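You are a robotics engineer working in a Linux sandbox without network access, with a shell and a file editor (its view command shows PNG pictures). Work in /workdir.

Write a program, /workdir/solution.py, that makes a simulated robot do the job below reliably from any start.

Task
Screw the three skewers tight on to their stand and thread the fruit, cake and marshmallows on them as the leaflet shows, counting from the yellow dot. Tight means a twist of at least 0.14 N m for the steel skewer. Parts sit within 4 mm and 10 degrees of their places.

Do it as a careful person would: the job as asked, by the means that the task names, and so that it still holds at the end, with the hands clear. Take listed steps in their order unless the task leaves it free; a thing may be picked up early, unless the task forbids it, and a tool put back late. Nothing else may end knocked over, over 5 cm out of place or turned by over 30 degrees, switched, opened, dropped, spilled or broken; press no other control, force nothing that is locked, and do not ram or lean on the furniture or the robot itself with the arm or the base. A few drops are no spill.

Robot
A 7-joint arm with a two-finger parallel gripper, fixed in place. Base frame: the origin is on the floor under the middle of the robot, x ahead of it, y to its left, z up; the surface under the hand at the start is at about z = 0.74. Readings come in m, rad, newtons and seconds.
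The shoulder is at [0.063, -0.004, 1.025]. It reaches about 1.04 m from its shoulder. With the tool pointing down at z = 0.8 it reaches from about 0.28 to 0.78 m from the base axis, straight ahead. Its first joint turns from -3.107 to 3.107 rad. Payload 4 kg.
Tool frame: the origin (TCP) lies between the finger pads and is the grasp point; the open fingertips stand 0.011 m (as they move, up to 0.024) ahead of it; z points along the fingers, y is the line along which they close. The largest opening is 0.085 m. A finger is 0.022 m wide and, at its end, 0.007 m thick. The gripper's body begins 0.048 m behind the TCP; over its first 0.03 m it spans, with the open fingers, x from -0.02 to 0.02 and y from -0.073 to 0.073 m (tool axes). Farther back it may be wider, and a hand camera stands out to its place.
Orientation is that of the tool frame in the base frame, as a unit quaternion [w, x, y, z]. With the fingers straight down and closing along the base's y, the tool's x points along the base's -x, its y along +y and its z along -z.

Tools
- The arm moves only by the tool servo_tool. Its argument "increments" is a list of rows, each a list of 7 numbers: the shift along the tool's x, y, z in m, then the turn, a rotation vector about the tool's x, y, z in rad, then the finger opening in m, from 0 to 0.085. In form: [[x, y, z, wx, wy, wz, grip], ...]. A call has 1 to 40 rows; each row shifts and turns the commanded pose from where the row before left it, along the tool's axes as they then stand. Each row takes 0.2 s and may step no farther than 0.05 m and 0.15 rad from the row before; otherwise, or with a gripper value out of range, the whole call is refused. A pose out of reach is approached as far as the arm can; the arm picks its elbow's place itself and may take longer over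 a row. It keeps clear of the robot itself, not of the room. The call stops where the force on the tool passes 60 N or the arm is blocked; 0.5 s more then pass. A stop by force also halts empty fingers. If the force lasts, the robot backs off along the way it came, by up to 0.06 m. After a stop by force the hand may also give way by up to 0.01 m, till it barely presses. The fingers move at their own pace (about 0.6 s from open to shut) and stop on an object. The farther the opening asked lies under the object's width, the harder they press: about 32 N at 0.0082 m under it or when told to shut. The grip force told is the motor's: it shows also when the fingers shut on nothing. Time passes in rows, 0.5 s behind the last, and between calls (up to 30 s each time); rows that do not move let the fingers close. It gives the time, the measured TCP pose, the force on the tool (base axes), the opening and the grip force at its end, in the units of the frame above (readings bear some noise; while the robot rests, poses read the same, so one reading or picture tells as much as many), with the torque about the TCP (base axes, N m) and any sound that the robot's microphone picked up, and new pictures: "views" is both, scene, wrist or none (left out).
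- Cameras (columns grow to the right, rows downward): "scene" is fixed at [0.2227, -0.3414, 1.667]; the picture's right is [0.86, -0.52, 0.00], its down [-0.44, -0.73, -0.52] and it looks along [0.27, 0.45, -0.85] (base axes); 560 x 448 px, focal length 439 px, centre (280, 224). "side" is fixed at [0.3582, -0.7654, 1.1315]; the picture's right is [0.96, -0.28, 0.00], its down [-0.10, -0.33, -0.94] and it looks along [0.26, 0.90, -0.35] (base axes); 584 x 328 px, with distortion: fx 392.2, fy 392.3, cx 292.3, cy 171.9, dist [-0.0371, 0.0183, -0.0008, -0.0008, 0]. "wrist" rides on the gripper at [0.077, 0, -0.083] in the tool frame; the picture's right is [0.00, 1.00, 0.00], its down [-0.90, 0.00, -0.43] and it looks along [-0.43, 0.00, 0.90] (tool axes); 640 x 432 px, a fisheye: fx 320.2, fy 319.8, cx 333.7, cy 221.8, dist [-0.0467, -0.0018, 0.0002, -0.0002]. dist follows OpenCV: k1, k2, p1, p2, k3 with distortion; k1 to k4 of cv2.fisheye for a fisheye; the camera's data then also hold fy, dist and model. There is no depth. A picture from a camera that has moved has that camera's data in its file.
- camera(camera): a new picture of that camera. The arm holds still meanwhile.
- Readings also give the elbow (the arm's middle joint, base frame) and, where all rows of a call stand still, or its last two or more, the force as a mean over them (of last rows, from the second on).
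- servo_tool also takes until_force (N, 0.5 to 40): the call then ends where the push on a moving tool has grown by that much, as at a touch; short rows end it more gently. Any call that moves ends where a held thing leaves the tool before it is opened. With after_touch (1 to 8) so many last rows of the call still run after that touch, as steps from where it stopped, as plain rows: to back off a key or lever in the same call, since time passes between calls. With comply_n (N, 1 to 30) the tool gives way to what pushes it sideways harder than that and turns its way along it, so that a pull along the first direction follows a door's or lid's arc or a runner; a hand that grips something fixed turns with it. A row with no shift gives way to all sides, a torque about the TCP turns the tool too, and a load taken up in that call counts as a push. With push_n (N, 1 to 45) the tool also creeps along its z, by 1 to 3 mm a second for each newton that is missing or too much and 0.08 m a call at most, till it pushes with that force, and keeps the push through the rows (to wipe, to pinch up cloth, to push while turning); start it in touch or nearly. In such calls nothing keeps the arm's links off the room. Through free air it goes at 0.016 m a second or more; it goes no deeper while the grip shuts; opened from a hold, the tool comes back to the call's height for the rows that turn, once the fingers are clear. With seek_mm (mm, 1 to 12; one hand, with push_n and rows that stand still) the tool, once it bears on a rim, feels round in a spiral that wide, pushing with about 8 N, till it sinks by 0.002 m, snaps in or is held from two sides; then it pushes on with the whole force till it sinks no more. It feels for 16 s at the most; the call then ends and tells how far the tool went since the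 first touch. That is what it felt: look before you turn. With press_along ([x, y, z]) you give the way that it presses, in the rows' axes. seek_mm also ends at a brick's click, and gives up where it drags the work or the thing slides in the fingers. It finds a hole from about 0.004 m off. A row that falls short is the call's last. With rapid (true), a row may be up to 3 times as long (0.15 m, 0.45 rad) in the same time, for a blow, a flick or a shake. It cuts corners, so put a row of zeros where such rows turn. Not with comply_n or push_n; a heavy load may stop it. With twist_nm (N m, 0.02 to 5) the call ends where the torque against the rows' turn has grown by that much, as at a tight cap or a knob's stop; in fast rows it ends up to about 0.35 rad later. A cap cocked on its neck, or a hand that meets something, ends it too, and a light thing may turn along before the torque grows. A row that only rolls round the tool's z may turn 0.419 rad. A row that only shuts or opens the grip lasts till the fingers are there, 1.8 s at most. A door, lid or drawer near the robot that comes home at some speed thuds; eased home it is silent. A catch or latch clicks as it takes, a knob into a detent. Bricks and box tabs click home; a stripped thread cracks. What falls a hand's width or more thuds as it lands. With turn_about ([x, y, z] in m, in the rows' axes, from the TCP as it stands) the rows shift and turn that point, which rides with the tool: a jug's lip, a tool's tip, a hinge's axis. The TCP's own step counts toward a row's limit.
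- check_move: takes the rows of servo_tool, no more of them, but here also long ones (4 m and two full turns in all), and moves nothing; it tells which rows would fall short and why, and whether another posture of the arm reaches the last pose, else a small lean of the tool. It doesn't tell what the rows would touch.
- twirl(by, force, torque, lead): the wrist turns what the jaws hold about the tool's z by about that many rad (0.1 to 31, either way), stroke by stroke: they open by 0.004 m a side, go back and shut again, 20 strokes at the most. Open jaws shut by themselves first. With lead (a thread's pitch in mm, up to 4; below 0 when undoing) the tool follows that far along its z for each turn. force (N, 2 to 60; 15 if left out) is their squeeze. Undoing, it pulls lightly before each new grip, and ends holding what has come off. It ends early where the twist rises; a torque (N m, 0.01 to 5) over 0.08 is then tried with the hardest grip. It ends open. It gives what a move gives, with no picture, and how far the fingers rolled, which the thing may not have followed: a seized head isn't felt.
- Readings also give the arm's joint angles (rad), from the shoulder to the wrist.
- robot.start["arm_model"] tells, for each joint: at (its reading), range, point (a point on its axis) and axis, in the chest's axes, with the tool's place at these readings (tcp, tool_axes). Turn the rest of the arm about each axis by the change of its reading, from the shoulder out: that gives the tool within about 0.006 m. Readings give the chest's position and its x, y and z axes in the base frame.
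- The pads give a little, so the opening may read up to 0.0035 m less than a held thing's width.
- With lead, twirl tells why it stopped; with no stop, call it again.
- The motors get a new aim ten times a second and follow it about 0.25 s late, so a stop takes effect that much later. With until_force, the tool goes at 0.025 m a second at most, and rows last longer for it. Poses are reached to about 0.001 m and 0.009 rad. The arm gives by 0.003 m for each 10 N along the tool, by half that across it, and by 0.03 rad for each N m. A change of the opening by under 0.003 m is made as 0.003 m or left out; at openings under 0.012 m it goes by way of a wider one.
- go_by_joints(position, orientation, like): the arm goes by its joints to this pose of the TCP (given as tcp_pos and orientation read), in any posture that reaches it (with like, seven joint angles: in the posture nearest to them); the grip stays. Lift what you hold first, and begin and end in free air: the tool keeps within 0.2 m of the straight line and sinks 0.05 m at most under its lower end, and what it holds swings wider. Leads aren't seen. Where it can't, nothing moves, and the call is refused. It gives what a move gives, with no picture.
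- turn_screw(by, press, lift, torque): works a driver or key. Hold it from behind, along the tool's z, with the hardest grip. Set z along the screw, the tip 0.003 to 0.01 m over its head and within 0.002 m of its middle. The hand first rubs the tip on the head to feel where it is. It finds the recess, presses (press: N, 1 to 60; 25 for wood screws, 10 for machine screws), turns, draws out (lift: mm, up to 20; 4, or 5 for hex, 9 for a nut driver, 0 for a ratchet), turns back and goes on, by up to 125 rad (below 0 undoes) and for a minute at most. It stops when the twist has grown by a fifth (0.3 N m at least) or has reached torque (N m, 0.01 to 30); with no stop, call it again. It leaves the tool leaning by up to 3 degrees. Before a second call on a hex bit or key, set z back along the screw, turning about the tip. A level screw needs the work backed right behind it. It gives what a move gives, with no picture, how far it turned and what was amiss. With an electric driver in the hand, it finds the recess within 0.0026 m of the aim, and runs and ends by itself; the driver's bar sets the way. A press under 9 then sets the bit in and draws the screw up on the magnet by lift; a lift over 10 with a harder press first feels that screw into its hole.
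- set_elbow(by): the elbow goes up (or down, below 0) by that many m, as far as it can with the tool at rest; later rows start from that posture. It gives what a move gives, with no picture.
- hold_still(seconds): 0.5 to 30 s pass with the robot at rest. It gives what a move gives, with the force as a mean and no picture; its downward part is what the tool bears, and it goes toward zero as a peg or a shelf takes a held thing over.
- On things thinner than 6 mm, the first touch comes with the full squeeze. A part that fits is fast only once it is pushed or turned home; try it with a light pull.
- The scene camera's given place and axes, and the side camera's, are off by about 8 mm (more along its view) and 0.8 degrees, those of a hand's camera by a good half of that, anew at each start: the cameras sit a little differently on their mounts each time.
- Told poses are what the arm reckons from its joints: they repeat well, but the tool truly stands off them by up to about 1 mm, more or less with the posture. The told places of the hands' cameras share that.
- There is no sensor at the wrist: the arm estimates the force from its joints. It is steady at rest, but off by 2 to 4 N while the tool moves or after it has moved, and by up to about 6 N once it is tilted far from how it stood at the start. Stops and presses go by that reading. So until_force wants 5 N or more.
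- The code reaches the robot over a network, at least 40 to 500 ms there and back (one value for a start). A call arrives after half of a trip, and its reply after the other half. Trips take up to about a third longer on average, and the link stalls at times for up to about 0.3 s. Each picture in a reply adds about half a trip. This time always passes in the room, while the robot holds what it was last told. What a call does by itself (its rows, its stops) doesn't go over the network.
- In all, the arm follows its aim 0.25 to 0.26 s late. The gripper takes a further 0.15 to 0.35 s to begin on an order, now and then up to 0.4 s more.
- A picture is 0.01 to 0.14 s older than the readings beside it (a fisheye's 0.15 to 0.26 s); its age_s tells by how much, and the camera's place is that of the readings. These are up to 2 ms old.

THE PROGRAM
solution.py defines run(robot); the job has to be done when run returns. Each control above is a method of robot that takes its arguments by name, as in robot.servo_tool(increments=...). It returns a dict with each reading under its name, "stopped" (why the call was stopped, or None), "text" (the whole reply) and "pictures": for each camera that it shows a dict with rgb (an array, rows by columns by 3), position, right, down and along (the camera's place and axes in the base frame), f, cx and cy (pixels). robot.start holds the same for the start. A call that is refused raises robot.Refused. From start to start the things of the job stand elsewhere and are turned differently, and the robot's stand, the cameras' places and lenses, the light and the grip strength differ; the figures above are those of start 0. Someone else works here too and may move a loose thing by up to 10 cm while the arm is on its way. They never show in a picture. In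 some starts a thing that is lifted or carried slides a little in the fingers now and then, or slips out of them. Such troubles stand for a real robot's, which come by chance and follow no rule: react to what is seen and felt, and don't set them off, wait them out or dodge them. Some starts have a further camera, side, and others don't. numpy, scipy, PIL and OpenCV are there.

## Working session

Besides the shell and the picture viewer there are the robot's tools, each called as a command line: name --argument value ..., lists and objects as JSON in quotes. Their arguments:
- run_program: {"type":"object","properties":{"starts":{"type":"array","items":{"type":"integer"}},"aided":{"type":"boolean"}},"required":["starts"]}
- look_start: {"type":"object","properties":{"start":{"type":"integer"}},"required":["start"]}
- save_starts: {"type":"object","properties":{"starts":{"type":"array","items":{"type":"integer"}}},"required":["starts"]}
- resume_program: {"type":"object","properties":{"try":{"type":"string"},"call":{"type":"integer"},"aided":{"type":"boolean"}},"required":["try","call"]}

Start 0 reads:
t: 0.0
tcp_pos: [0.3377, 0.27, 1.0538]
orientation: [0.0, -0.001, 1.0, 0.0]
force: [0.0, 0.0, 0.0]
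wrist_torque: [0.0, 0.0, 0.0]
grip_width: 0.0852
gripper_force: 0.0
joint angles: [0.7, 0.199, -0.084, 1.611, 0.017, 1.333, 2.356]
elbow: [0.1271, 0.049, 1.437]
chest position: [0.0001, -0.0002, 1.0247]
chest axes: [[1.0, 0.0, 0.0], [0.0, 1.0, 0.0], [0.0, 0.0, 1.0]]
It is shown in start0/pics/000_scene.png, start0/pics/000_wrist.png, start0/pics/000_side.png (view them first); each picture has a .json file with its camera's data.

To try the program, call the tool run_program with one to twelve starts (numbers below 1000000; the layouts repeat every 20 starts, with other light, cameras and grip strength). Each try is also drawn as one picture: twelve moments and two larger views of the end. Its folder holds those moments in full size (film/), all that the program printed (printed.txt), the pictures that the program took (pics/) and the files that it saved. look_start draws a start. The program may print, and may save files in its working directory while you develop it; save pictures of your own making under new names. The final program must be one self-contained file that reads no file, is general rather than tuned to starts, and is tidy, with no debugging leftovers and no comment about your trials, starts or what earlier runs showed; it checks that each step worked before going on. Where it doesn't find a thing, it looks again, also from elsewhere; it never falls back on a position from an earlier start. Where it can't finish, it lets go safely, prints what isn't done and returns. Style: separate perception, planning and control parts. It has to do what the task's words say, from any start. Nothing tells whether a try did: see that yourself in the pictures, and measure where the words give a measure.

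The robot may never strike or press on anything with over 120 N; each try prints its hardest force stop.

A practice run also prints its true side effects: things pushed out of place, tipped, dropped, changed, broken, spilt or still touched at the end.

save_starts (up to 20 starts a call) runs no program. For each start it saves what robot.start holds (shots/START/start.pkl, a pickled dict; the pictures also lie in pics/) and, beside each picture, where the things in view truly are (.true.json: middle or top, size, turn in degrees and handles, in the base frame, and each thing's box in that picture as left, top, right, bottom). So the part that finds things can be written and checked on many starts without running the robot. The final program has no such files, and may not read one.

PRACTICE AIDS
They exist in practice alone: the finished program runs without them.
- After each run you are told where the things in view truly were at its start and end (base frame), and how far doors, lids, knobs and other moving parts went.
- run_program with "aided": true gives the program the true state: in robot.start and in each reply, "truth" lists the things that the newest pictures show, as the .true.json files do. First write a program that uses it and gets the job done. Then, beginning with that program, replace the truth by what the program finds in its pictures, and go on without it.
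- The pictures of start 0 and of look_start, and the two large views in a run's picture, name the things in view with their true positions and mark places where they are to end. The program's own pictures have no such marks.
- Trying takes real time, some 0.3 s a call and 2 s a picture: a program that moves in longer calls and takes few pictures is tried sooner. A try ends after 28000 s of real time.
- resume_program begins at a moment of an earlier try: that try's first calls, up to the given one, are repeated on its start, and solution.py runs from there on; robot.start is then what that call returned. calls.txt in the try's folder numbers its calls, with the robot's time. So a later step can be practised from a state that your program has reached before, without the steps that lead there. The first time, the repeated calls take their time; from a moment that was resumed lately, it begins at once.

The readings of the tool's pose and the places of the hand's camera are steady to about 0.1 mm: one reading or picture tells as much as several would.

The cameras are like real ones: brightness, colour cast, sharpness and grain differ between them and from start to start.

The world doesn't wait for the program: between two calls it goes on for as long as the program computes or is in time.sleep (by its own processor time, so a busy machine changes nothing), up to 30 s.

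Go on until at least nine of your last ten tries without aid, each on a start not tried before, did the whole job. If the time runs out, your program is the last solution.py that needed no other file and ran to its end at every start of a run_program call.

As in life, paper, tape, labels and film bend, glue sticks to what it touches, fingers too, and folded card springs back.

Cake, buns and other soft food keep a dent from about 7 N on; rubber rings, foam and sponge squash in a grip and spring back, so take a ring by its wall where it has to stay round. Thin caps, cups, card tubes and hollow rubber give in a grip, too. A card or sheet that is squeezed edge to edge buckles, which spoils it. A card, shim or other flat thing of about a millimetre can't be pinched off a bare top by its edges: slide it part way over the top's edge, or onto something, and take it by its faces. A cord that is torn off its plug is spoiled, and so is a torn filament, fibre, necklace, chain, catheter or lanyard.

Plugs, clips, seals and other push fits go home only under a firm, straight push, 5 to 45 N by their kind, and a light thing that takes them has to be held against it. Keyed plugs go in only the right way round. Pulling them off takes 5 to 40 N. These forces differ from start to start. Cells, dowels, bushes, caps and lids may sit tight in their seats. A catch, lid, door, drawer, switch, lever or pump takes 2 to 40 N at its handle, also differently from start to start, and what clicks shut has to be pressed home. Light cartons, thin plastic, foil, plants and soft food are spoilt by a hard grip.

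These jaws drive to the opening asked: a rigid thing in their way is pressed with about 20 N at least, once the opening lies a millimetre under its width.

```bash
cd /workdir && ls -laR . | head -50 && cat start0/pics/*.json
```

```text
.:
total 16
drwxr-xr-x  4 agent agent 4096 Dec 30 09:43 .
drwxr-xr-x 22 root  root  4096 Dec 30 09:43 ..
drwxr-xr-x  2 agent agent 4096 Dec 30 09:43 pics
drwxr-xr-x  3 agent agent 4096 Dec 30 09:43 start0

./pics:
total 8
drwxr-xr-x 2 agent agent 4096 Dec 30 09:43 .
drwxr-xr-x 4 agent agent 4096 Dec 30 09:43 ..

./start0:
total 12
drwxr-xr-x 3 agent agent 4096 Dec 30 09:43 .
drwxr-xr-x 4 agent agent 4096 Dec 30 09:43 ..
drwxr-xr-x 2 agent agent 4096 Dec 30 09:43 pics

./start0/pics:
total 1008
drwxr-xr-x 2 agent agent   4096 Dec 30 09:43 .
drwxr-xr-x 3 agent agent   4096 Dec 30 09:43 ..
-rw-r--r-- 1 agent agent    198 Jan  1  1970 000_scene.json
-rw-r--r-- 1 agent agent 387680 Jan  1  1970 000_scene.png
-rw-r--r-- 1 agent agent    279 Jan  1  1970 000_side.json
-rw-r--r-- 1 agent agent 272503 Jan  1  1970 000_side.png
-rw-r--r-- 1 agent agent    273 Jan  1  1970 000_wrist.json
-rw-r--r-- 1 agent agent 345235 Jan  1  1970 000_wrist.png
{"position": [0.2227, -0.3414, 1.667], "right": [0.8553, -0.5181, 0.0], "down": [-0.4423, -0.7302, -0.5207], "along": [0.2698, 0.4454, -0.8537], "f": 439.3, "cx": 280.0, "cy": 224.0, "age_s": 0.103}{"position": [0.3582, -0.7654, 1.1315], "right": [0.9613, -0.2754, 0.0], "down": [-0.0952, -0.3323, -0.9384], "along": [0.2584, 0.9021, -0.3457], "f": 392.2, "cx": 292.3, "cy": 171.9, "fy": 392.3, "dist": [-0.0371, 0.0183, -0.0008, -0.0008, 0], "model": "radial", "age_s": 0.085}{"position": [0.2603, 0.2691, 1.1367], "right": [-0.0013, 1.0, 0.0003], "down": [0.9027, 0.0011, 0.4303], "along": [0.4303, 0.0008, -0.9027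], "f": 320.2, "cx": 333.7, "cy": 221.8, "fy": 319.8, "dist": [-0.0467, -0.0018, 0.0002, -0.0002], "model": "fisheye", "age_s": 0.178}
```

View /workdir/start0/pics/000_scene.png

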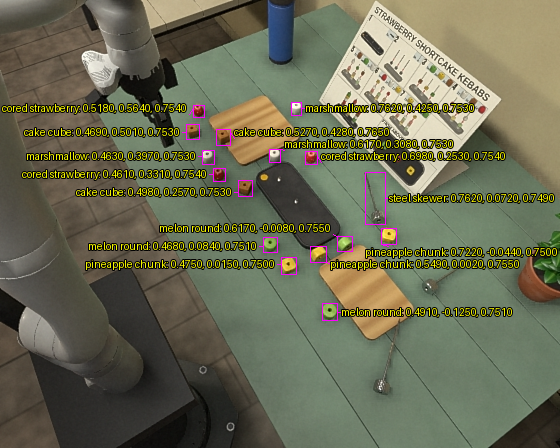

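View /workdir/start0/pics/000_wrist.png

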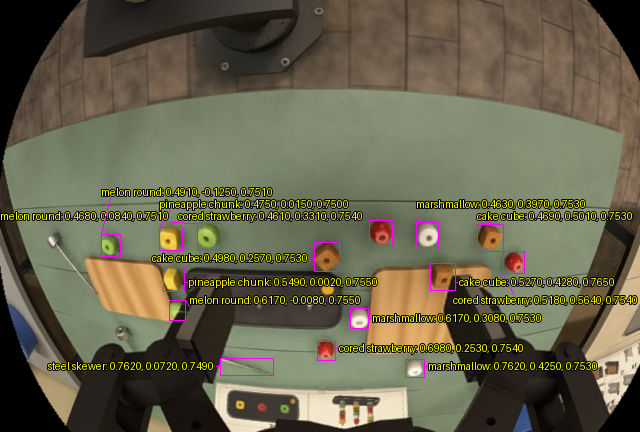

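View /workdir/start0/pics/000_side.png

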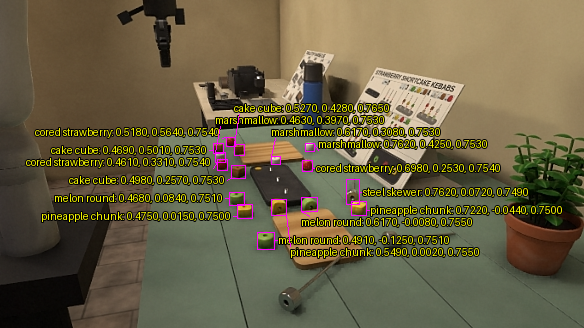

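save_starts --starts '[0,1,2,3,4,5,6,7,8,9,10,11,12,13,14,15,16,17,18,19]'

```text
shots/0: start.pkl, pics/000_scene.true.json, pics/000_wrist.true.json, pics/000_side.true.json
shots/1: start.pkl, pics/000_scene.true.json, pics/000_wrist.true.json, pics/000_side.true.json
shots/2: start.pkl, pics/000_scene.true.json, pics/000_wrist.true.json, pics/000_side.true.json
shots/3: start.pkl, pics/000_scene.true.json, pics/000_wrist.true.json, pics/000_side.true.json
shots/4: start.pkl, pics/000_scene.true.json, pics/000_wrist.true.json, pics/000_side.true.json
shots/5: start.pkl, pics/000_scene.true.json, pics/000_wrist.true.json, pics/000_side.true.json
shots/6: start.pkl, pics/000_scene.true.json, pics/000_wrist.true.json, pics/000_side.true.json
shots/7: start.pkl, pics/000_scene.true.json, pics/000_wrist.true.json, pics/000_side.true.json
shots/8: start.pkl, pics/000_scene.true.json, pics/000_wrist.true.json, pics/000_side.true.json
shots/9: start.pkl, pics/000_scene.true.json, pics/000_wrist.true.json, pics/000_side.true.json
shots/10: start.pkl, pics/000_scene.true.json, pics/000_wrist.true.json, pics/000_side.true.json
shots/11: start.pkl, pics/000_scene.true.json, pics/000_wrist.true.json, pics/000_side.true.json
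shots/12: start.pkl, pics/000_scene.true.json, pics/000_wrist.true.json, pics/000_side.true.json
shots/13: start.pkl, pics/000_scene.true.json, pics/000_wrist.true.json, pics/000_side.true.json
shots/14: start.pkl, pics/000_scene.true.json, pics/000_wrist.true.json, pics/000_side.true.json
shots/15: start.pkl, pics/000_scene.true.json, pics/000_wrist.true.json, pics/000_side.true.json
shots/16: start.pkl, pics/000_scene.true.json, pics/000_wrist.true.json, pics/000_side.true.json
shots/17: start.pkl, pics/000_scene.true.json, pics/000_wrist.true.json, pics/000_side.true.json
shots/18: start.pkl, pics/000_scene.true.json, pics/000_wrist.true.json, pics/000_side.true.json
shots/19: start.pkl, pics/000_scene.true.json, pics/000_wrist.true.json, pics/000_side.true.json
```

```bash
cd /workdir && nproc && free -g && python3 -c "import cv2,scipy,numpy,PIL;print(cv2.__version__,scipy.__version__,numpy.__version__,PIL.__version__)"; python3 --version; pip list 2>/dev/null
```

```text
2
               total        used        free      shared  buff/cache   available
Mem:               3           0           3           0           0           3
Swap:              0           0           0
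4.12.0 1.16.1 2.3.5 12.3.0
Python 3.13.15
```

```bash
cd /workdir && ls shots/0 shots/0/pics; cat shots/0/pics/000_scene.true.json; echo; python3 -c "
import pickle
s=pickle.load(open('shots/0/start.pkl','rb'))
for k,v in s.items():
    if k=='pictures':
        for c,p in v.items(): print(c,{a:(b.shape if hasattr(b,'shape') and a=='rgb' else b) for a,b in p.items()})
    else: print(k,v)
"
```

```text
shots/0:
pics
start.pkl

shots/0/pics:
000_scene.json
000_scene.png
000_scene.true.json
000_side.json
000_side.png
000_side.true.json
000_wrist.json
000_wrist.png
000_wrist.true.json
{"time_s": 0.0, "things": [{"name": "cake cube", "centre": [0.469, 0.501, 0.753], "size": [0.028, 0.028, 0.026], "yaw": -101.0, "tilt": 0, "foot_top_z": [0.74, 0.766], "box": [186, 124, 199, 139]}, {"name": "cored strawberry", "centre": [0.461, 0.331, 0.754], "size": [0.031, 0.031, 0.028], "yaw": 178.0, "tilt": 0, "foot_top_z": [0.74, 0.768], "box": [213, 168, 225, 181]}, {"name": "marshmallow", "centre": [0.762, 0.425, 0.753], "size": [0.029, 0.029, 0.026], "yaw": -11.0, "tilt": 0, "foot_top_z": [0.74, 0.766], "box": [291, 102, 301, 115]}, {"name": "pineapple chunk", "centre": [0.722, -0.044, 0.75], "size": [0.031, 0.031, 0.02], "yaw": -49.0, "tilt": 0, "foot_top_z": [0.74, 0.76], "box": [381, 228, 396, 244]}, {"name": "melon round", "centre": [0.617, -0.008, 0.755], "size": [0.032, 0.032, 0.022], "yaw": 3.0, "tilt": 90, "foot_top_z": [0.734, 0.776], "box": [337, 236, 352, 251]}, {"name": "pineapple chunk", "centre": [0.475, 0.015, 0.75], "size": [0.031, 0.031, 0.02], "yaw": 82.0, "tilt": 0, "foot_top_z": [0.74, 0.76], "box": [281, 257, 296, 274]}, {"name": "cake cube", "centre": [0.498, 0.257, 0.753], "size": [0.028, 0.028, 0.026], "yaw": 128.0, "tilt": 0, "foot_top_z": [0.74, 0.766], "box":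 [238, 180, 252, 196]}, {"name": "melon round", "centre": [0.468, 0.084, 0.751], "size": [0.032, 0.032, 0.022], "yaw": -33.0, "tilt": 0, "foot_top_z": [0.74, 0.762], "box": [263, 237, 277, 252]}, {"name": "marshmallow", "centre": [0.617, 0.308, 0.753], "size": [0.029, 0.029, 0.026], "yaw": 176.0, "tilt": 0, "foot_top_z": [0.74, 0.766], "box": [269, 149, 280, 162]}, {"name": "cored strawberry", "centre": [0.518, 0.564, 0.754], "size": [0.031, 0.031, 0.028], "yaw": 80.0, "tilt": 0, "foot_top_z": [0.74, 0.768], "box": [193, 105, 204, 117]}, {"name": "melon round", "centre": [0.491, -0.125, 0.751], "size": [0.032, 0.032, 0.022], "yaw": 60.0, "tilt": 0, "foot_top_z": [0.74, 0.762], "box": [322, 303, 337, 320]}, {"name": "marshmallow", "centre": [0.463, 0.397, 0.753], "size": [0.029, 0.029, 0.026], "yaw": 141.0, "tilt": 0, "foot_top_z": [0.74, 0.766], "box": [202, 150, 214, 164]}, {"name": "cake cube", "centre": [0.527, 0.428, 0.765], "size": [0.028, 0.028, 0.026], "yaw": -4.0, "tilt": 0, "foot_top_z": [0.752, 0.778], "box": [216, 129, 230, 145]}, {"name": "cored strawberry", "centre": [0.698, 0.253, 0.754], "size": [0.031, 0.031, 0.028], "yaw": -166.0, "tilt": 0, "foot_top_z": [0.74, 0.768], "box": [305, 151, 317, 164]}, {"name": "pineapple chunk", "centre": [0.549, 0.002, 0.755], "size": [0.031, 0.031, 0.02], "yaw": 180.0, "tilt": 90, "foot_top_z": [0.737, 0.773], "box": [310, 246, 326, 262]}, {"name": "steel skewer", "centre": [0.762, 0.072, 0.749], "size": [0.03, 0.03, 0.162], "yaw": -8.0, "tilt": 95, "foot_top_z": [0.723, 0.775], "box": [365, 172, 385, 224]}]}
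stopped None
text t: 0.0
tcp_pos: [0.3377, 0.27, 1.0538]
orientation: [0.0, -0.001, 1.0, 0.0]
force: [0.0, 0.0, 0.0]
wrist_torque: [0.0, 0.0, 0.0]
grip_width: 0.0852
gripper_force: 0.0
joint angles: [0.7, 0.199, -0.084, 1.611, 0.017, 1.333, 2.356]
elbow: [0.1271, 0.049, 1.437]
chest position: [0.0001, -0.0002, 1.0247]
chest axes: [[1.0, 0.0, 0.0], [0.0, 1.0, 0.0], [0.0, 0.0, 1.0]]
t 0.0
tcp_pos [0.3377, 0.27, 1.0538]
orientation [0.0, -0.001, 1.0, 0.0]
force [0.0, 0.0, 0.0]
wrist_torque [0.0, 0.0, 0.0]
grip_width 0.0852
gripper_force 0.0
joint angles [0.7, 0.199, -0.084, 1.611, 0.017, 1.333, 2.356]
elbow [0.1271, 0.049, 1.437]
chest position [0.0001, -0.0002, 1.0247]
chest axes [[1.0, 0.0, 0.0], [0.0, 1.0, 0.0], [0.0, 0.0, 1.0]]
scene {'position': array([ 0.2227, -0.3414,  1.667 ]), 'right': array([ 0.8553, -0.5181,  0.    ]), 'down': array([-0.4423, -0.7302, -0.5207]), 'along': array([ 0.2698,  0.4454, -0.8537]), 'f': 439.3, 'cx': 280.0, 'cy': 224.0, 'age_s': 0.103, 'rgb': (448, 560, 3)}
wrist {'position': array([0.2603, 0.2691, 1.1367]), 'right': array([-1.3e-03,  1.0e+00,  3.0e-04]), 'down': array([0.9027, 0.0011, 0.4303]), 'along': array([ 4.303e-01,  8.000e-04, -9.027e-01]), 'f': 320.2, 'cx': 333.7, 'cy': 221.8, 'fy': 319.8, 'dist': array([-0.0467, -0.0018,  0.0002, -0.0002]), 'model': 'fisheye', 'age_s': 0.178, 'rgb': (432, 640, 3)}
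side {'position': array([ 0.3582, -0.7654,  1.1315]), 'right': array([ 0.9613, -0.2754,  0.    ]), 'down': array([-0.0952, -0.3323, -0.9384]), 'along': array([ 0.2584,  0.9021, -0.3457]), 'f': 392.2, 'cx': 292.3, 'cy': 171.9, 'fy': 392.3, 'dist': array([-0.0371,  0.0183, -0.0008, -0.0008,  0.    ]), 'model': 'radial', 'age_s': 0.085, 'rgb': (328, 584, 3)}
arm_model {'at': [0.70023, 0.19862, -0.08378, 1.61059, 0.01745, 1.33308, 2.35602], 'range': [[-3.05433, 3.05433], [-2.19911, 2.19911], [-3.05433, 3.05433], [0.03491, 2.53073], [-3.05433, 3.05433], [-2.04204, 2.04204], [-3.05433, 3.05433]], 'point': [[0.06, 0.0, -0.1284], [0.0635, -0.0041, 0.0], [0.0993, 0.0178, 0.2062], [0.1266, 0.049, 0.4126], [0.2652, 0.1969, 0.3636], [0.3378, 0.2699, 0.3387], [0.3377, 0.27, 0.1712]], 'axis': [[0.0, 0.0, 1.0], [-0.6444, 0.7647, 0.0], [-0.1509, -0.1271, -0.9803], [-0.7049, 0.7091, 0.0165], [-0.6866, -0.6879, 0.2355], [-0.7079, 0.7064, -0.0004], [-0.0003, 0.0002, 1.0]], 'slides': [False, False, False, False, False, False, False], 'tcp': [0.3377, 0.27, 0.0292], 'tool_axes': [[-1.0, -0.001, -0.0003], [-0.001, 1.0, -0.0002], [0.0003, -0.0002, -1.0]]}
```

```bash
cd /workdir && mkdir -p v && python3 -c "
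import pickle,cv2,numpy as np,json
ims=[]
for i in range(20):
    s=pickle.load(open(f'shots/{i}/start.pkl','rb'))
    P=s['pictures']
    print(i,s['tcp_pos'],s['orientation'],{c:(p['rgb'].shape[:2],p['f'],p.get('model'),np.round(p['position'],2).tolist()) for c,p in P.items()})
    im=P['scene']['rgb'][:,:,::-1]
    ims.append(cv2.resize(im,(560,448)))
for k in range(0,20,6):
    a=ims[k:k+6]
    while len(a)<6:a.append(a[0]*0)
    cv2.imwrite(f'v/sc{k}.png',np.vstack([np.hstack(a[:3]),np.hstack(a[3:])]))
s=pickle.load(open(f'shots/0/start.pkl','rb'))
im=s['pictures']['scene']['rgb'][:,:,::-1]
cv2.imwrite('v/a.png',cv2.resize(im[0:210,310:520],None,fx=5,fy=5,interpolation=cv2.INTER_CUBIC))
"
```

```text
0 [0.3377, 0.27, 1.0538] [0.0, -0.001, 1.0, 0.0] {'scene': ((448, 560), 439.3, None, [0.22, -0.34, 1.67]), 'wrist': ((432, 640), 320.2, 'fisheye', [0.26, 0.27, 1.14]), 'side': ((328, 584), 392.2, 'radial', [0.36, -0.77, 1.13])}
1 [0.3866, 0.2393, 0.9898] [-0.001, 0.001, 1.0, -0.001] {'scene': ((448, 560), 492.9, None, [0.09, -0.77, 1.47]), 'wrist': ((432, 640), 320.2, 'fisheye', [0.31, 0.24, 1.07]), 'side': ((328, 584), 438.9, 'radial', [0.3, 1.13, 1.28])}
2 [0.3104, 0.292, 1.0498] [0.0, 0.0, 1.0, 0.0] {'scene': ((448, 560), 438.2, None, [0.18, -0.41, 1.55]), 'wrist': ((432, 640), 320.2, 'fisheye', [0.23, 0.29, 1.13]), 'side': ((328, 584), 438.9, 'radial', [0.03, 0.93, 1.24])}
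3 [0.4511, 0.0882, 1.0734] [0.0, 0.001, 1.0, 0.0] {'scene': ((448, 560), 521.6, None, [0.39, 0.75, 1.52]), 'wrist': ((432, 640), 320.2, 'fisheye', [0.37, 0.09, 1.16]), 'side': ((328, 584), 438.9, 'radial', [-0.14, 0.66, 1.17])}
4 [0.2662, 0.3752, 1.0657] [0.0, 0.0, 1.0, 0.0] {'scene': ((448, 560), 615.4, None, [-0.01, -0.81, 1.61]), 'wrist': ((432, 640), 320.2, 'fisheye', [0.19, 0.38, 1.15]), 'side': ((328, 584), 428.2, 'radial', [0.27, 1.0, 1.21])}
5 [0.4807, -0.023, 1.0419] [0.001, 0.002, 1.0, 0.0] {'scene': ((448, 560), 472.5, None, [0.25, 0.64, 1.67]), 'wrist': ((432, 640), 320.2, 'fisheye', [0.4, -0.02, 1.12]), 'side': ((328, 584), 429.3, 'radial', [0.12, -0.73, 1.19])}
6 [0.2858, 0.3733, 1.0098] [0.0, 0.0, 1.0, 0.0] {'scene': ((448, 560), 426.9, None, [0.27, -0.44, 1.59]), 'wrist': ((432, 640), 320.2, 'fisheye', [0.21, 0.37, 1.09]), 'side': ((328, 584), 438.9, 'radial', [-0.06, 1.19, 1.36])}
7 [0.4893, -0.2393, 1.0652] [0.0, 0.001, 1.0, -0.001] {'scene': ((448, 560), 419.0, None, [0.37, 0.65, 1.63]), 'wrist': ((432, 640), 320.2, 'fisheye', [0.41, -0.24, 1.15]), 'side': ((328, 584), 438.9, 'radial', [-0.07, -0.64, 1.17])}
8 [0.5095, -0.0357, 0.9803] [0.0, 0.0, 1.0, 0.0] {'scene': ((448, 560), 500.8, None, [0.22, 0.74, 1.44]), 'wrist': ((432, 640), 320.2, 'fisheye', [0.43, -0.04, 1.06]), 'side': ((328, 584), 438.9, 'radial', [-0.14, -0.98, 1.45])}
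9 [0.5427, -0.0324, 0.9869] [0.0, 0.001, 1.0, 0.0] {'scene': ((448, 560), 526.5, None, [0.09, 0.6, 1.44]), 'wrist': ((432, 640), 320.2, 'fisheye', [0.47, -0.03, 1.07]), 'side': ((328, 584), 438.9, 'radial', [0.25, -0.86, 1.06])}
10 [0.5425, -0.026, 0.9956] [0.0, 0.0, 1.0, 0.0] {'scene': ((448, 560), 478.4, None, [0.12, -0.62, 1.68]), 'wrist': ((432, 640), 320.2, 'fisheye', [0.47, -0.03, 1.08]), 'side': ((328, 584), 438.9, 'radial', [-0.11, -1.29, 1.27])}
11 [0.5355, 0.091, 1.012] [0.0, 0.0, 1.0, 0.0] {'scene': ((448, 560), 504.3, None, [0.17, -0.82, 1.39]), 'wrist': ((432, 640), 320.2, 'fisheye', [0.46, 0.09, 1.09]), 'side': ((328, 584), 438.7, 'radial', [-0.11, 0.53, 1.31])}
12 [0.442, -0.129, 1.0418] [0.001, 0.003, 1.0, -0.001] {'scene': ((448, 560), 412.1, None, [0.28, 0.58, 1.67]), 'wrist': ((432, 640), 320.2, 'fisheye', [0.36, -0.13, 1.12]), 'side': ((328, 584), 438.9, 'radial', [-0.14, 0.6, 1.24])}
13 [0.5412, 0.0456, 1.0121] [0.0, -0.001, 1.0, -0.002] {'scene': ((448, 560), 609.3, None, [0.12, -1.07, 1.68]), 'wrist': ((432, 640), 320.2, 'fisheye', [0.46, 0.05, 1.09]), 'side': ((328, 584), 438.9, 'radial', [-0.3, 0.77, 1.39])}
14 [0.4352, 0.1478, 1.0575] [0.0, 0.0, 1.0, 0.0] {'scene': ((448, 560), 483.9, None, [0.07, -0.62, 1.49]), 'wrist': ((432, 640), 320.2, 'fisheye', [0.36, 0.15, 1.14]), 'side': ((328, 584), 438.9, 'radial', [-0.09, 0.66, 1.16])}
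15 [0.352, 0.2991, 0.9814] [0.0, 0.001, 1.0, 0.001] {'scene': ((448, 560), 615.4, None, [-0.1, -0.79, 1.68]), 'wrist': ((432, 640), 320.2, 'fisheye', [0.28, 0.3, 1.06]), 'side': ((328, 584), 386.8, 'radial', [0.29, 0.92, 1.18])}
16 [0.4791, 0.0685, 1.0111] [0.001, 0.001, 1.0, 0.001] {'scene': ((448, 560), 526.6, None, [0.3, 0.85, 1.42]), 'wrist': ((432, 640), 320.2, 'fisheye', [0.4, 0.07, 1.09]), 'side': ((328, 584), 411.5, 'radial', [0.14, -0.71, 1.26])}
17 [0.4099, 0.1713, 1.0458] [0.0, 0.0, 1.0, 0.0] {'scene': ((448, 560), 533.4, None, [0.04, -0.43, 1.44]), 'wrist': ((432, 640), 320.2, 'fisheye', [0.33, 0.17, 1.13]), 'side': ((328, 584), 438.9, 'radial', [0.05, 0.92, 1.13])}
18 [0.4772, 0.0536, 1.0425] [-0.001, 0.001, 1.0, 0.0] {'scene': ((448, 560), 615.4, None, [-0.12, 0.86, 1.84]), 'wrist': ((432, 640), 320.2, 'fisheye', [0.4, 0.05, 1.12]), 'side': ((328, 584), 433.6, 'radial', [0.51, -0.81, 1.07])}
19 [0.4544, 0.0863, 1.0317] [-0.001, 0.001, 1.0, 0.001] {'scene': ((448, 560), 615.4, None, [0.12, 0.81, 1.96]), 'wrist': ((432, 640), 320.2, 'fisheye', [0.38, 0.09, 1.11]), 'side': ((328, 584), 419.2, 'radial', [0.18, 1.01, 1.1])}
```

View /workdir/v/a.png

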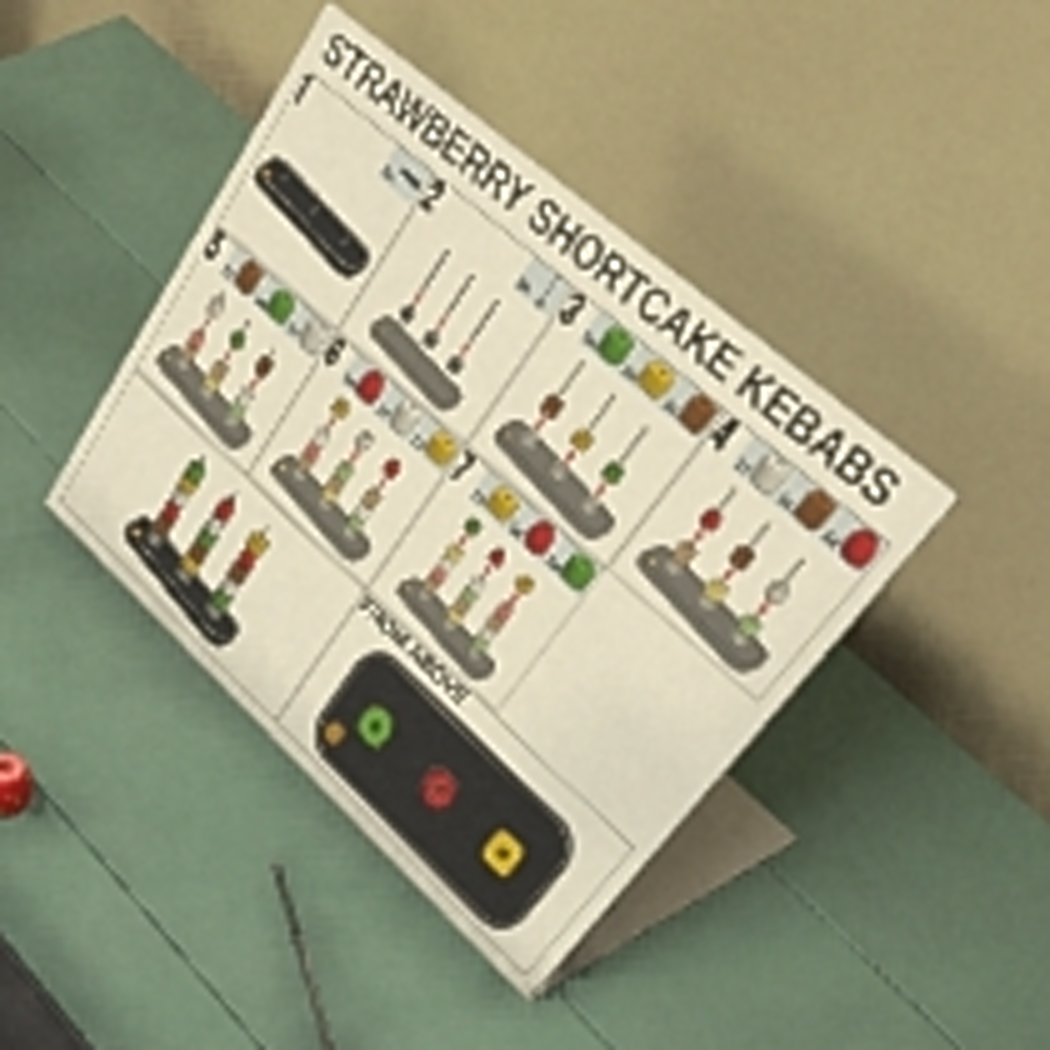

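View /workdir/v/sc0.png

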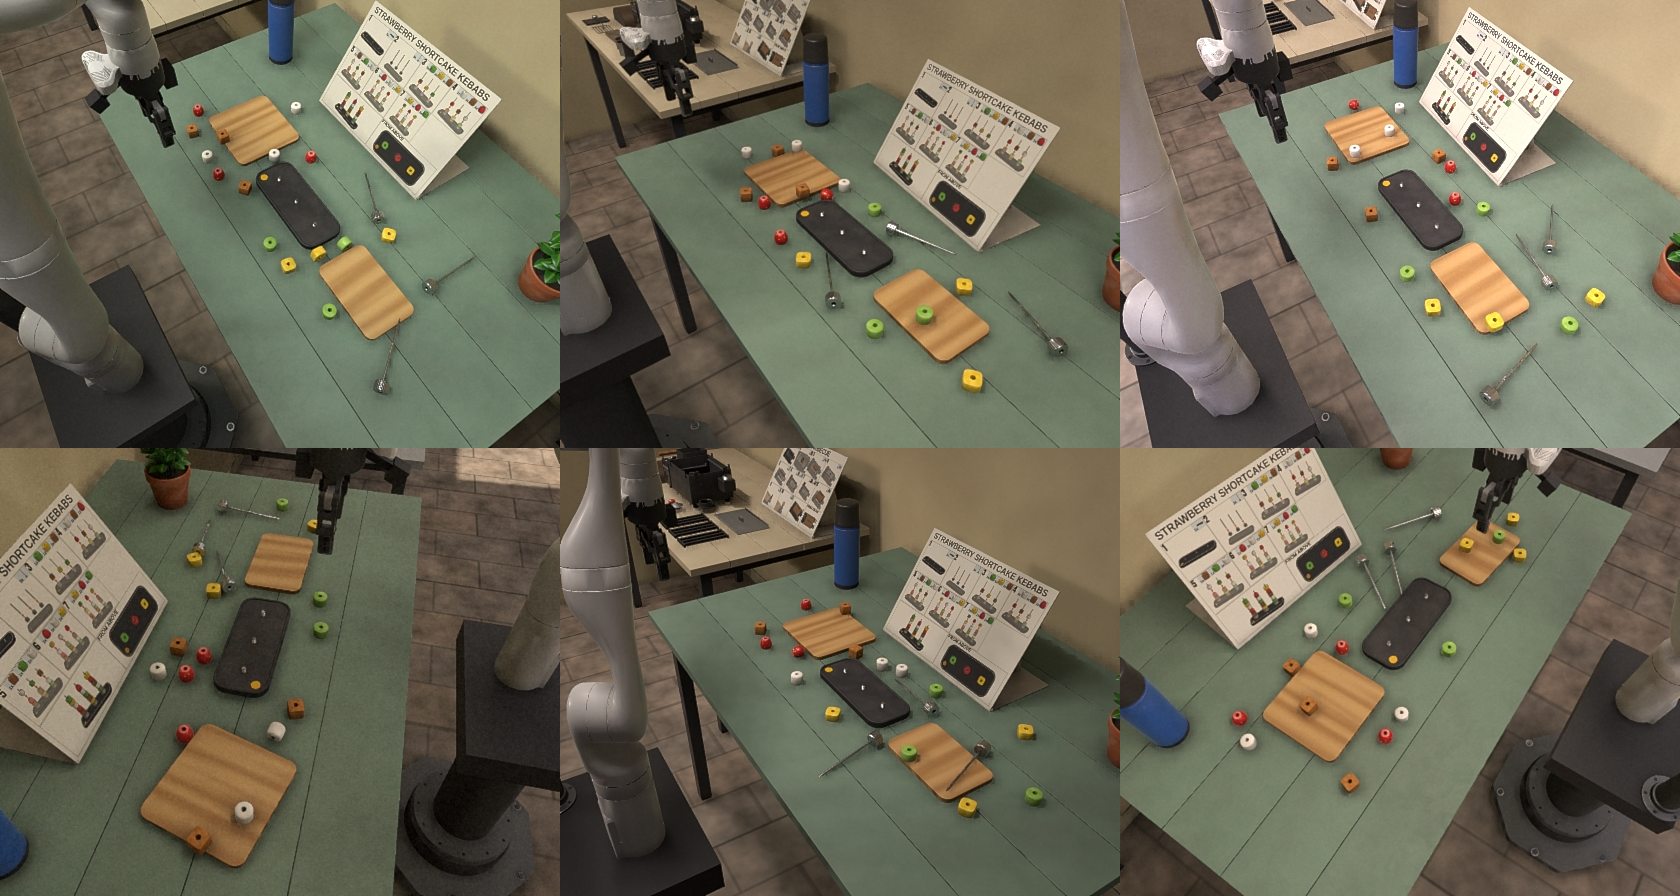

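View /workdir/v/sc6.png

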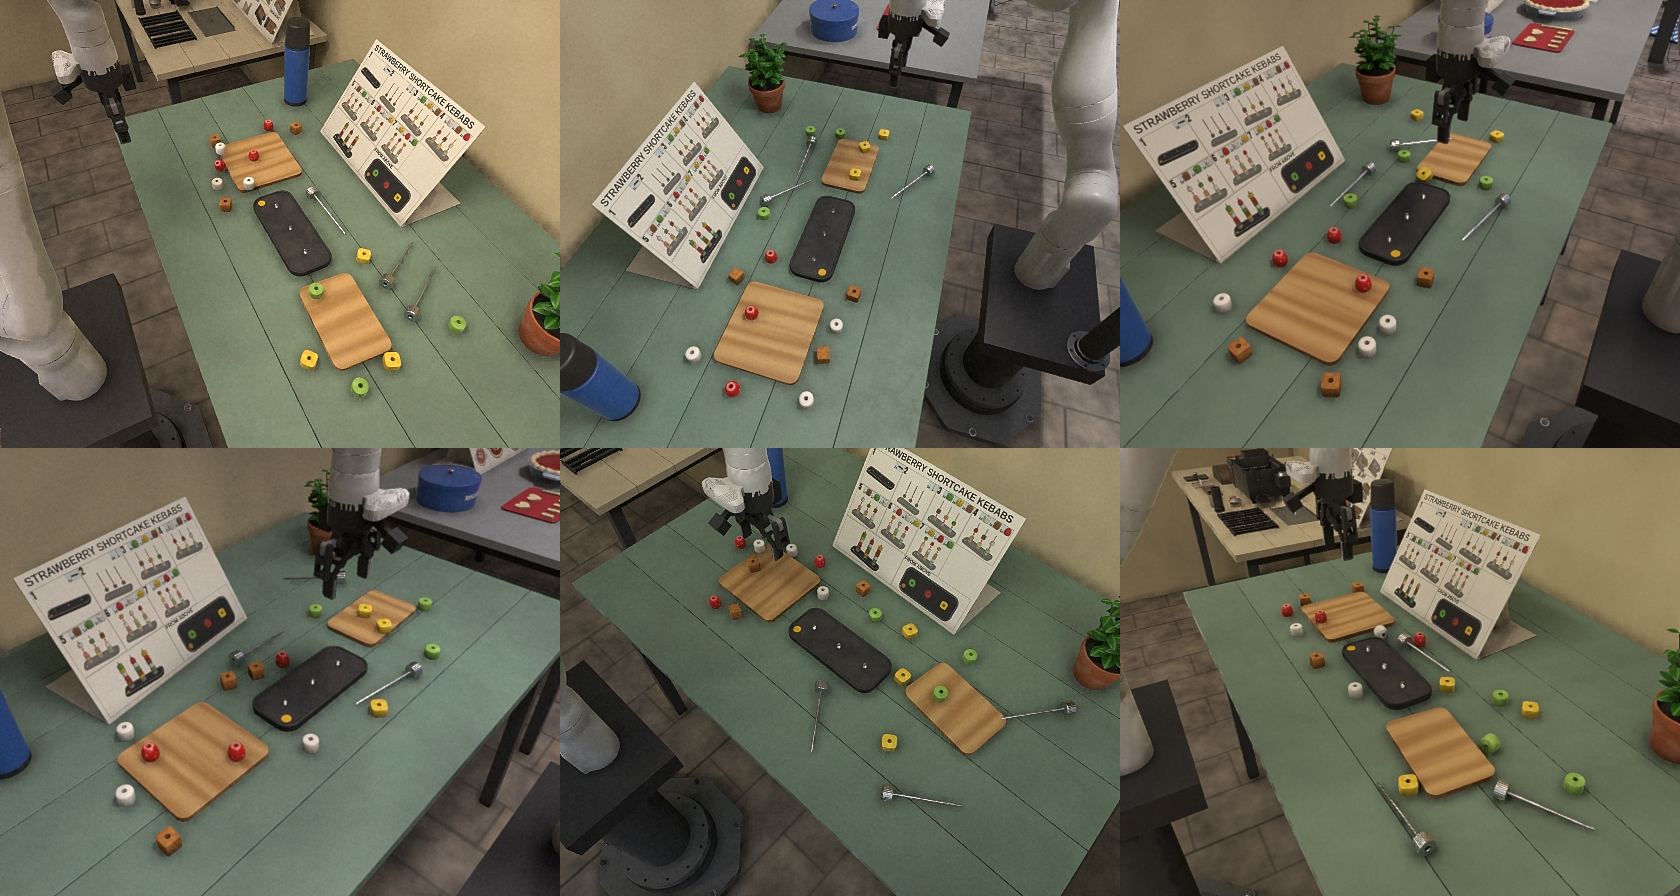

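View /workdir/v/sc12.png

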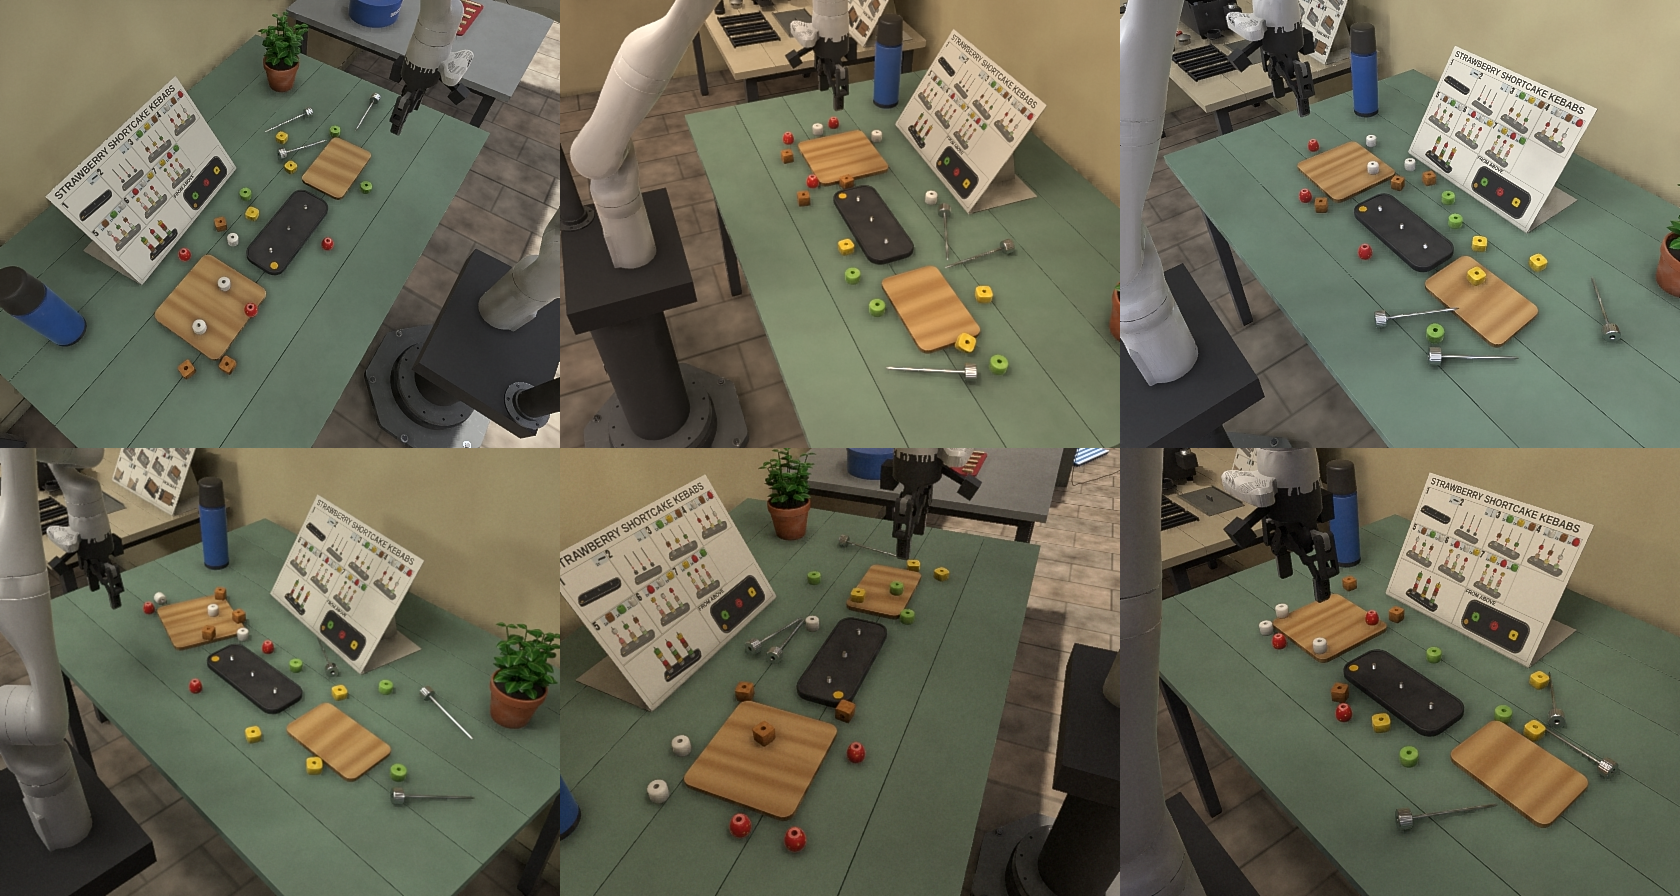

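```bash
cd /workdir && python3 -c "
import json,glob,numpy as np,collections
allp=collections.defaultdict(list)
for i in range(20):
    T={}
    for f in glob.glob(f'shots/{i}/pics/*.true.json'):
        d=json.load(open(f))
        for k in d:
            if k not in('things','time_s'):print(k,d[k])
        for t in d['things']:
            T[(t['name'],tuple(t['centre']))]=t
    c=collections.Counter(k[0] for k in T)
    print(i,len(T),'tilted:',[(t['name'][:5],t['tilt'],t['centre'][2]) for t in T.values() if t['tilt']>3], [k for k in c if k.split()[0] not in ('cake','cored','marshmallow','pineapple','melon','steel')])
    for t in T.values(): allp[t['name']].append(t)
for n,L in allp.items():
    C=np.array([t['centre'] for t in L]);print(n,len(L),C.min(0),C.max(0),set(tuple(t['size']) for t in L), 'r',np.hypot(C[:,0],C[:,1]).min().round(3),np.hypot(C[:,0],C[:,1]).max().round(3),set(k for t in L for k in t))
"
```

```text
0 16 tilted: [('melon', 90, 0.755), ('pinea', 90, 0.755), ('steel', 95, 0.749)] []
1 16 tilted: [('cored', 91, 0.754), ('steel', 95, 0.749)] []
2 16 tilted: [('cored', 103, 0.754), ('steel', 95, 0.749)] []
3 16 tilted: [('marsh', 90, 0.753), ('steel', 95, 0.749)] []
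4 16 tilted: [('cake ', 90, 0.754), ('cored', 103, 0.754), ('steel', 95, 0.749)] []
5 16 tilted: [('steel', 95, 0.749)] []
6 16 tilted: [('cored', 26, 0.757), ('steel', 95, 0.749)] []
7 16 tilted: [('cake ', 90, 0.754), ('cake ', 90, 0.754), ('steel', 95, 0.749)] []
8 16 tilted: [('pinea', 30, 0.755), ('steel', 95, 0.749)] []
9 16 tilted: [('steel', 95, 0.749)] []
10 16 tilted: [('cake ', 90, 0.754), ('steel', 90, 0.755)] []
11 16 tilted: [('marsh', 90, 0.753), ('melon', 90, 0.755), ('steel', 95, 0.749)] []
12 16 tilted: [('steel', 95, 0.749)] []
13 16 tilted: [('pinea', 28, 0.757), ('steel', 95, 0.749)] []
14 16 tilted: [('steel', 95, 0.749)] []
15 16 tilted: [('marsh', 90, 0.753), ('steel', 95, 0.749)] []
16 16 tilted: [('cake ', 90, 0.754), ('steel', 95, 0.749)] []
17 16 tilted: [('steel', 95, 0.749)] []
18 16 tilted: [('cake ', 90, 0.754), ('marsh', 90, 0.753), ('pinea', 31, 0.756), ('steel', 95, 0.749)] []
19 16 tilted: [('marsh', 90, 0.753), ('steel', 95, 0.749)] []
cake cube 60 [ 0.404 -0.122  0.753] [0.793 0.557 0.765] {(0.028, 0.028, 0.026)} r 0.462 0.933 {'box', 'tilt', 'foot_top_z', 'name', 'centre', 'yaw', 'size'}
cored strawberry 60 [ 0.461 -0.03   0.754] [0.759 0.66  0.766] {(0.031, 0.031, 0.028)} r 0.469 0.924 {'box', 'tilt', 'foot_top_z', 'name', 'centre', 'yaw', 'size'}
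marshmallow 60 [ 0.463 -0.073  0.753] [0.77  0.626 0.765] {(0.029, 0.029, 0.026)} r 0.498 0.945 {'box', 'tilt', 'foot_top_z', 'name', 'centre', 'yaw', 'size'}
pineapple chunk 60 [ 0.399 -0.526  0.75 ] [0.852 0.113 0.762] {(0.031, 0.031, 0.02)} r 0.407 0.876 {'box', 'tilt', 'foot_top_z', 'name', 'centre', 'yaw', 'size'}
melon round 60 [ 0.388 -0.549  0.751] [0.79  0.272 0.763] {(0.032, 0.032, 0.022)} r 0.4 0.89 {'box', 'tilt', 'foot_top_z', 'name', 'centre', 'yaw', 'size'}
steel skewer 20 [ 0.424 -0.629  0.749] [0.823 0.182 0.755] {(0.03, 0.03, 0.162)} r 0.448 0.979 {'box', 'tilt', 'foot_top_z', 'name', 'centre', 'yaw', 'size'}
```

```bash
mkdir -p /workdir/dev && cd /workdir/dev && cat > lib0.py <<'EOF'
import numpy as np, cv2, pickle, json
from scipy.spatial.transform import Rotation as Rot
UP=np.array([0,0,1.])
def unit(v):
    v=np.asarray(v,float); return v/np.linalg.norm(v)
def q2R(q): return Rot.from_quat([q[1],q[2],q[3],q[0]]).as_matrix()
def R2q(R):
    x,y,z,w=Rot.from_matrix(R).as_quat(); return [float(w),float(x),float(y),float(z)]
def rotv(v): return Rot.from_rotvec(v).as_matrix()
def toolR(az,tilt):
    """camera side toward azimuth az; tilt>0: fingers point toward az (camera on top)"""
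    h=np.array([np.cos(az),np.sin(az),0])
    z=h*np.sin(tilt)-UP*np.cos(tilt); x=h*np.cos(tilt)+UP*np.sin(tilt)
    return np.column_stack([x,np.cross(z,x),z])
class Arm:
    def __init__(s,robot):
        s.r=robot; s.last=robot.start; s.p=np.array(s.last['tcp_pos']); s.R=q2R(s.last['orientation']); s.g=min(0.085,s.last['grip_width']); s.n=0; s.log=[]
    def upd(s,r):
        s.last=r; s.p=np.array(r['tcp_pos']); s.R=q2R(r['orientation']); return r
    def rows(s,p,R,g,step=0.045,ang=0.14):
        d=np.array(p)-s.p; w=Rot.from_matrix(s.R.T@R).as_rotvec()
        n=int(max(1,np.ceil(np.linalg.norm(d)/step),np.ceil(np.linalg.norm(w)/ang)))
        out=[];Rc=s.R.copy()
        for i in range(n):
            out.append([*map(float,Rc.T@d/n),*map(float,w/n),float(g)]); Rc=Rc@rotv(w/n)
        return out
    def move(s,p=None,R=None,g=None,step=0.045,ang=0.14,views='none',still=0,**k):
        if p is None:p=s.p
        if R is None:R=s.R
        if g is not None:s.g=g
        rows=s.rows(p,R,s.g,step,ang)+[[0,0,0,0,0,0,float(s.g)]]*still
        while rows:
            r=s.upd(s.r.servo_tool(increments=rows[:40],views=views if len(rows)<=40 else 'none',**k)); rows=rows[40:]
            if r['stopped']: print('stopped',r['stopped']);break
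        return r
    def joints(s,p,R,like=None):
        k={} if like is None else {'like':list(map(float,like))}
        return s.upd(s.r.go_by_joints(position=list(map(float,p)),orientation=R2q(R),**k))
    def pic(s,cam='wrist',name=None):
        r=s.r.camera(camera=cam); P=r['pictures'][cam]
        s.log.append(dict(name=name,cam=cam,pic=P,p=s.p.copy(),R=s.R.copy(),truth=r.get('truth'),w=s.last['grip_width']))
        return P
    def save(s): pickle.dump(s.log,open('log.pkl','wb'))
EOF
cat > e1.py <<'EOF'
def run(robot):
    import os,sys
    print(os.getcwd(),os.listdir('.'),sys.version)
    print([a for a in dir(robot) if not a.startswith('__')])
    print(robot.start['truth'])
    A=Arm(robot)
    # leaflet
    r=A.joints([0.55,0.25,1.0],toolR(0,np.radians(60)))
    print(r['text'])
    A.pic();A.pic('side');A.pic('scene')
    r=A.move([0.70,0.27,0.93],toolR(0,np.radians(80)));print(r['text'])
    A.pic()
    r=A.move([0.76,0.27,0.88],toolR(0,np.radians(80)));print(r['text'])
    A.pic()
    r=A.move([0.60,0.15,0.92],toolR(0,np.radians(30)));print(r['text'])
    A.pic()
    r=A.move([0.59,0.14,0.80],toolR(0,np.radians(40)));print(r['text'])
    A.pic();A.pic('side')
    r=A.move([0.75,0.05,0.80],toolR(0,np.radians(40)));print(r['text'])
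    A.pic()
    r=A.move([0.46,0.36,0.86],toolR(0,np.radians(30)))
    r=A.move([0.46,0.36,0.80],toolR(0,np.radians(40)));print(r['text'])
    A.pic()
    r=A.move([0.46,0.36,0.9],toolR(0,np.radians(30)))
    r=A.move([0.45,-0.4,0.95],toolR(0,np.radians(0)));print(r['text'])
    A.pic('side')
    r=A.move([0.45,-0.4,0.95],toolR(np.pi/2,np.radians(0)),g=0.03,still=3);print(r['text'])
    A.pic('side');A.pic()
    A.save()
EOF
cat > mk.sh <<'EOF'
#!/bin/bash
cd /workdir/dev; cat "$@" > ../solution.py; python3 -m py_compile ../solution.py
EOF
chmod +x mk.sh; ./mk.sh lib0.py e1.py
```

```text
(no output)
```

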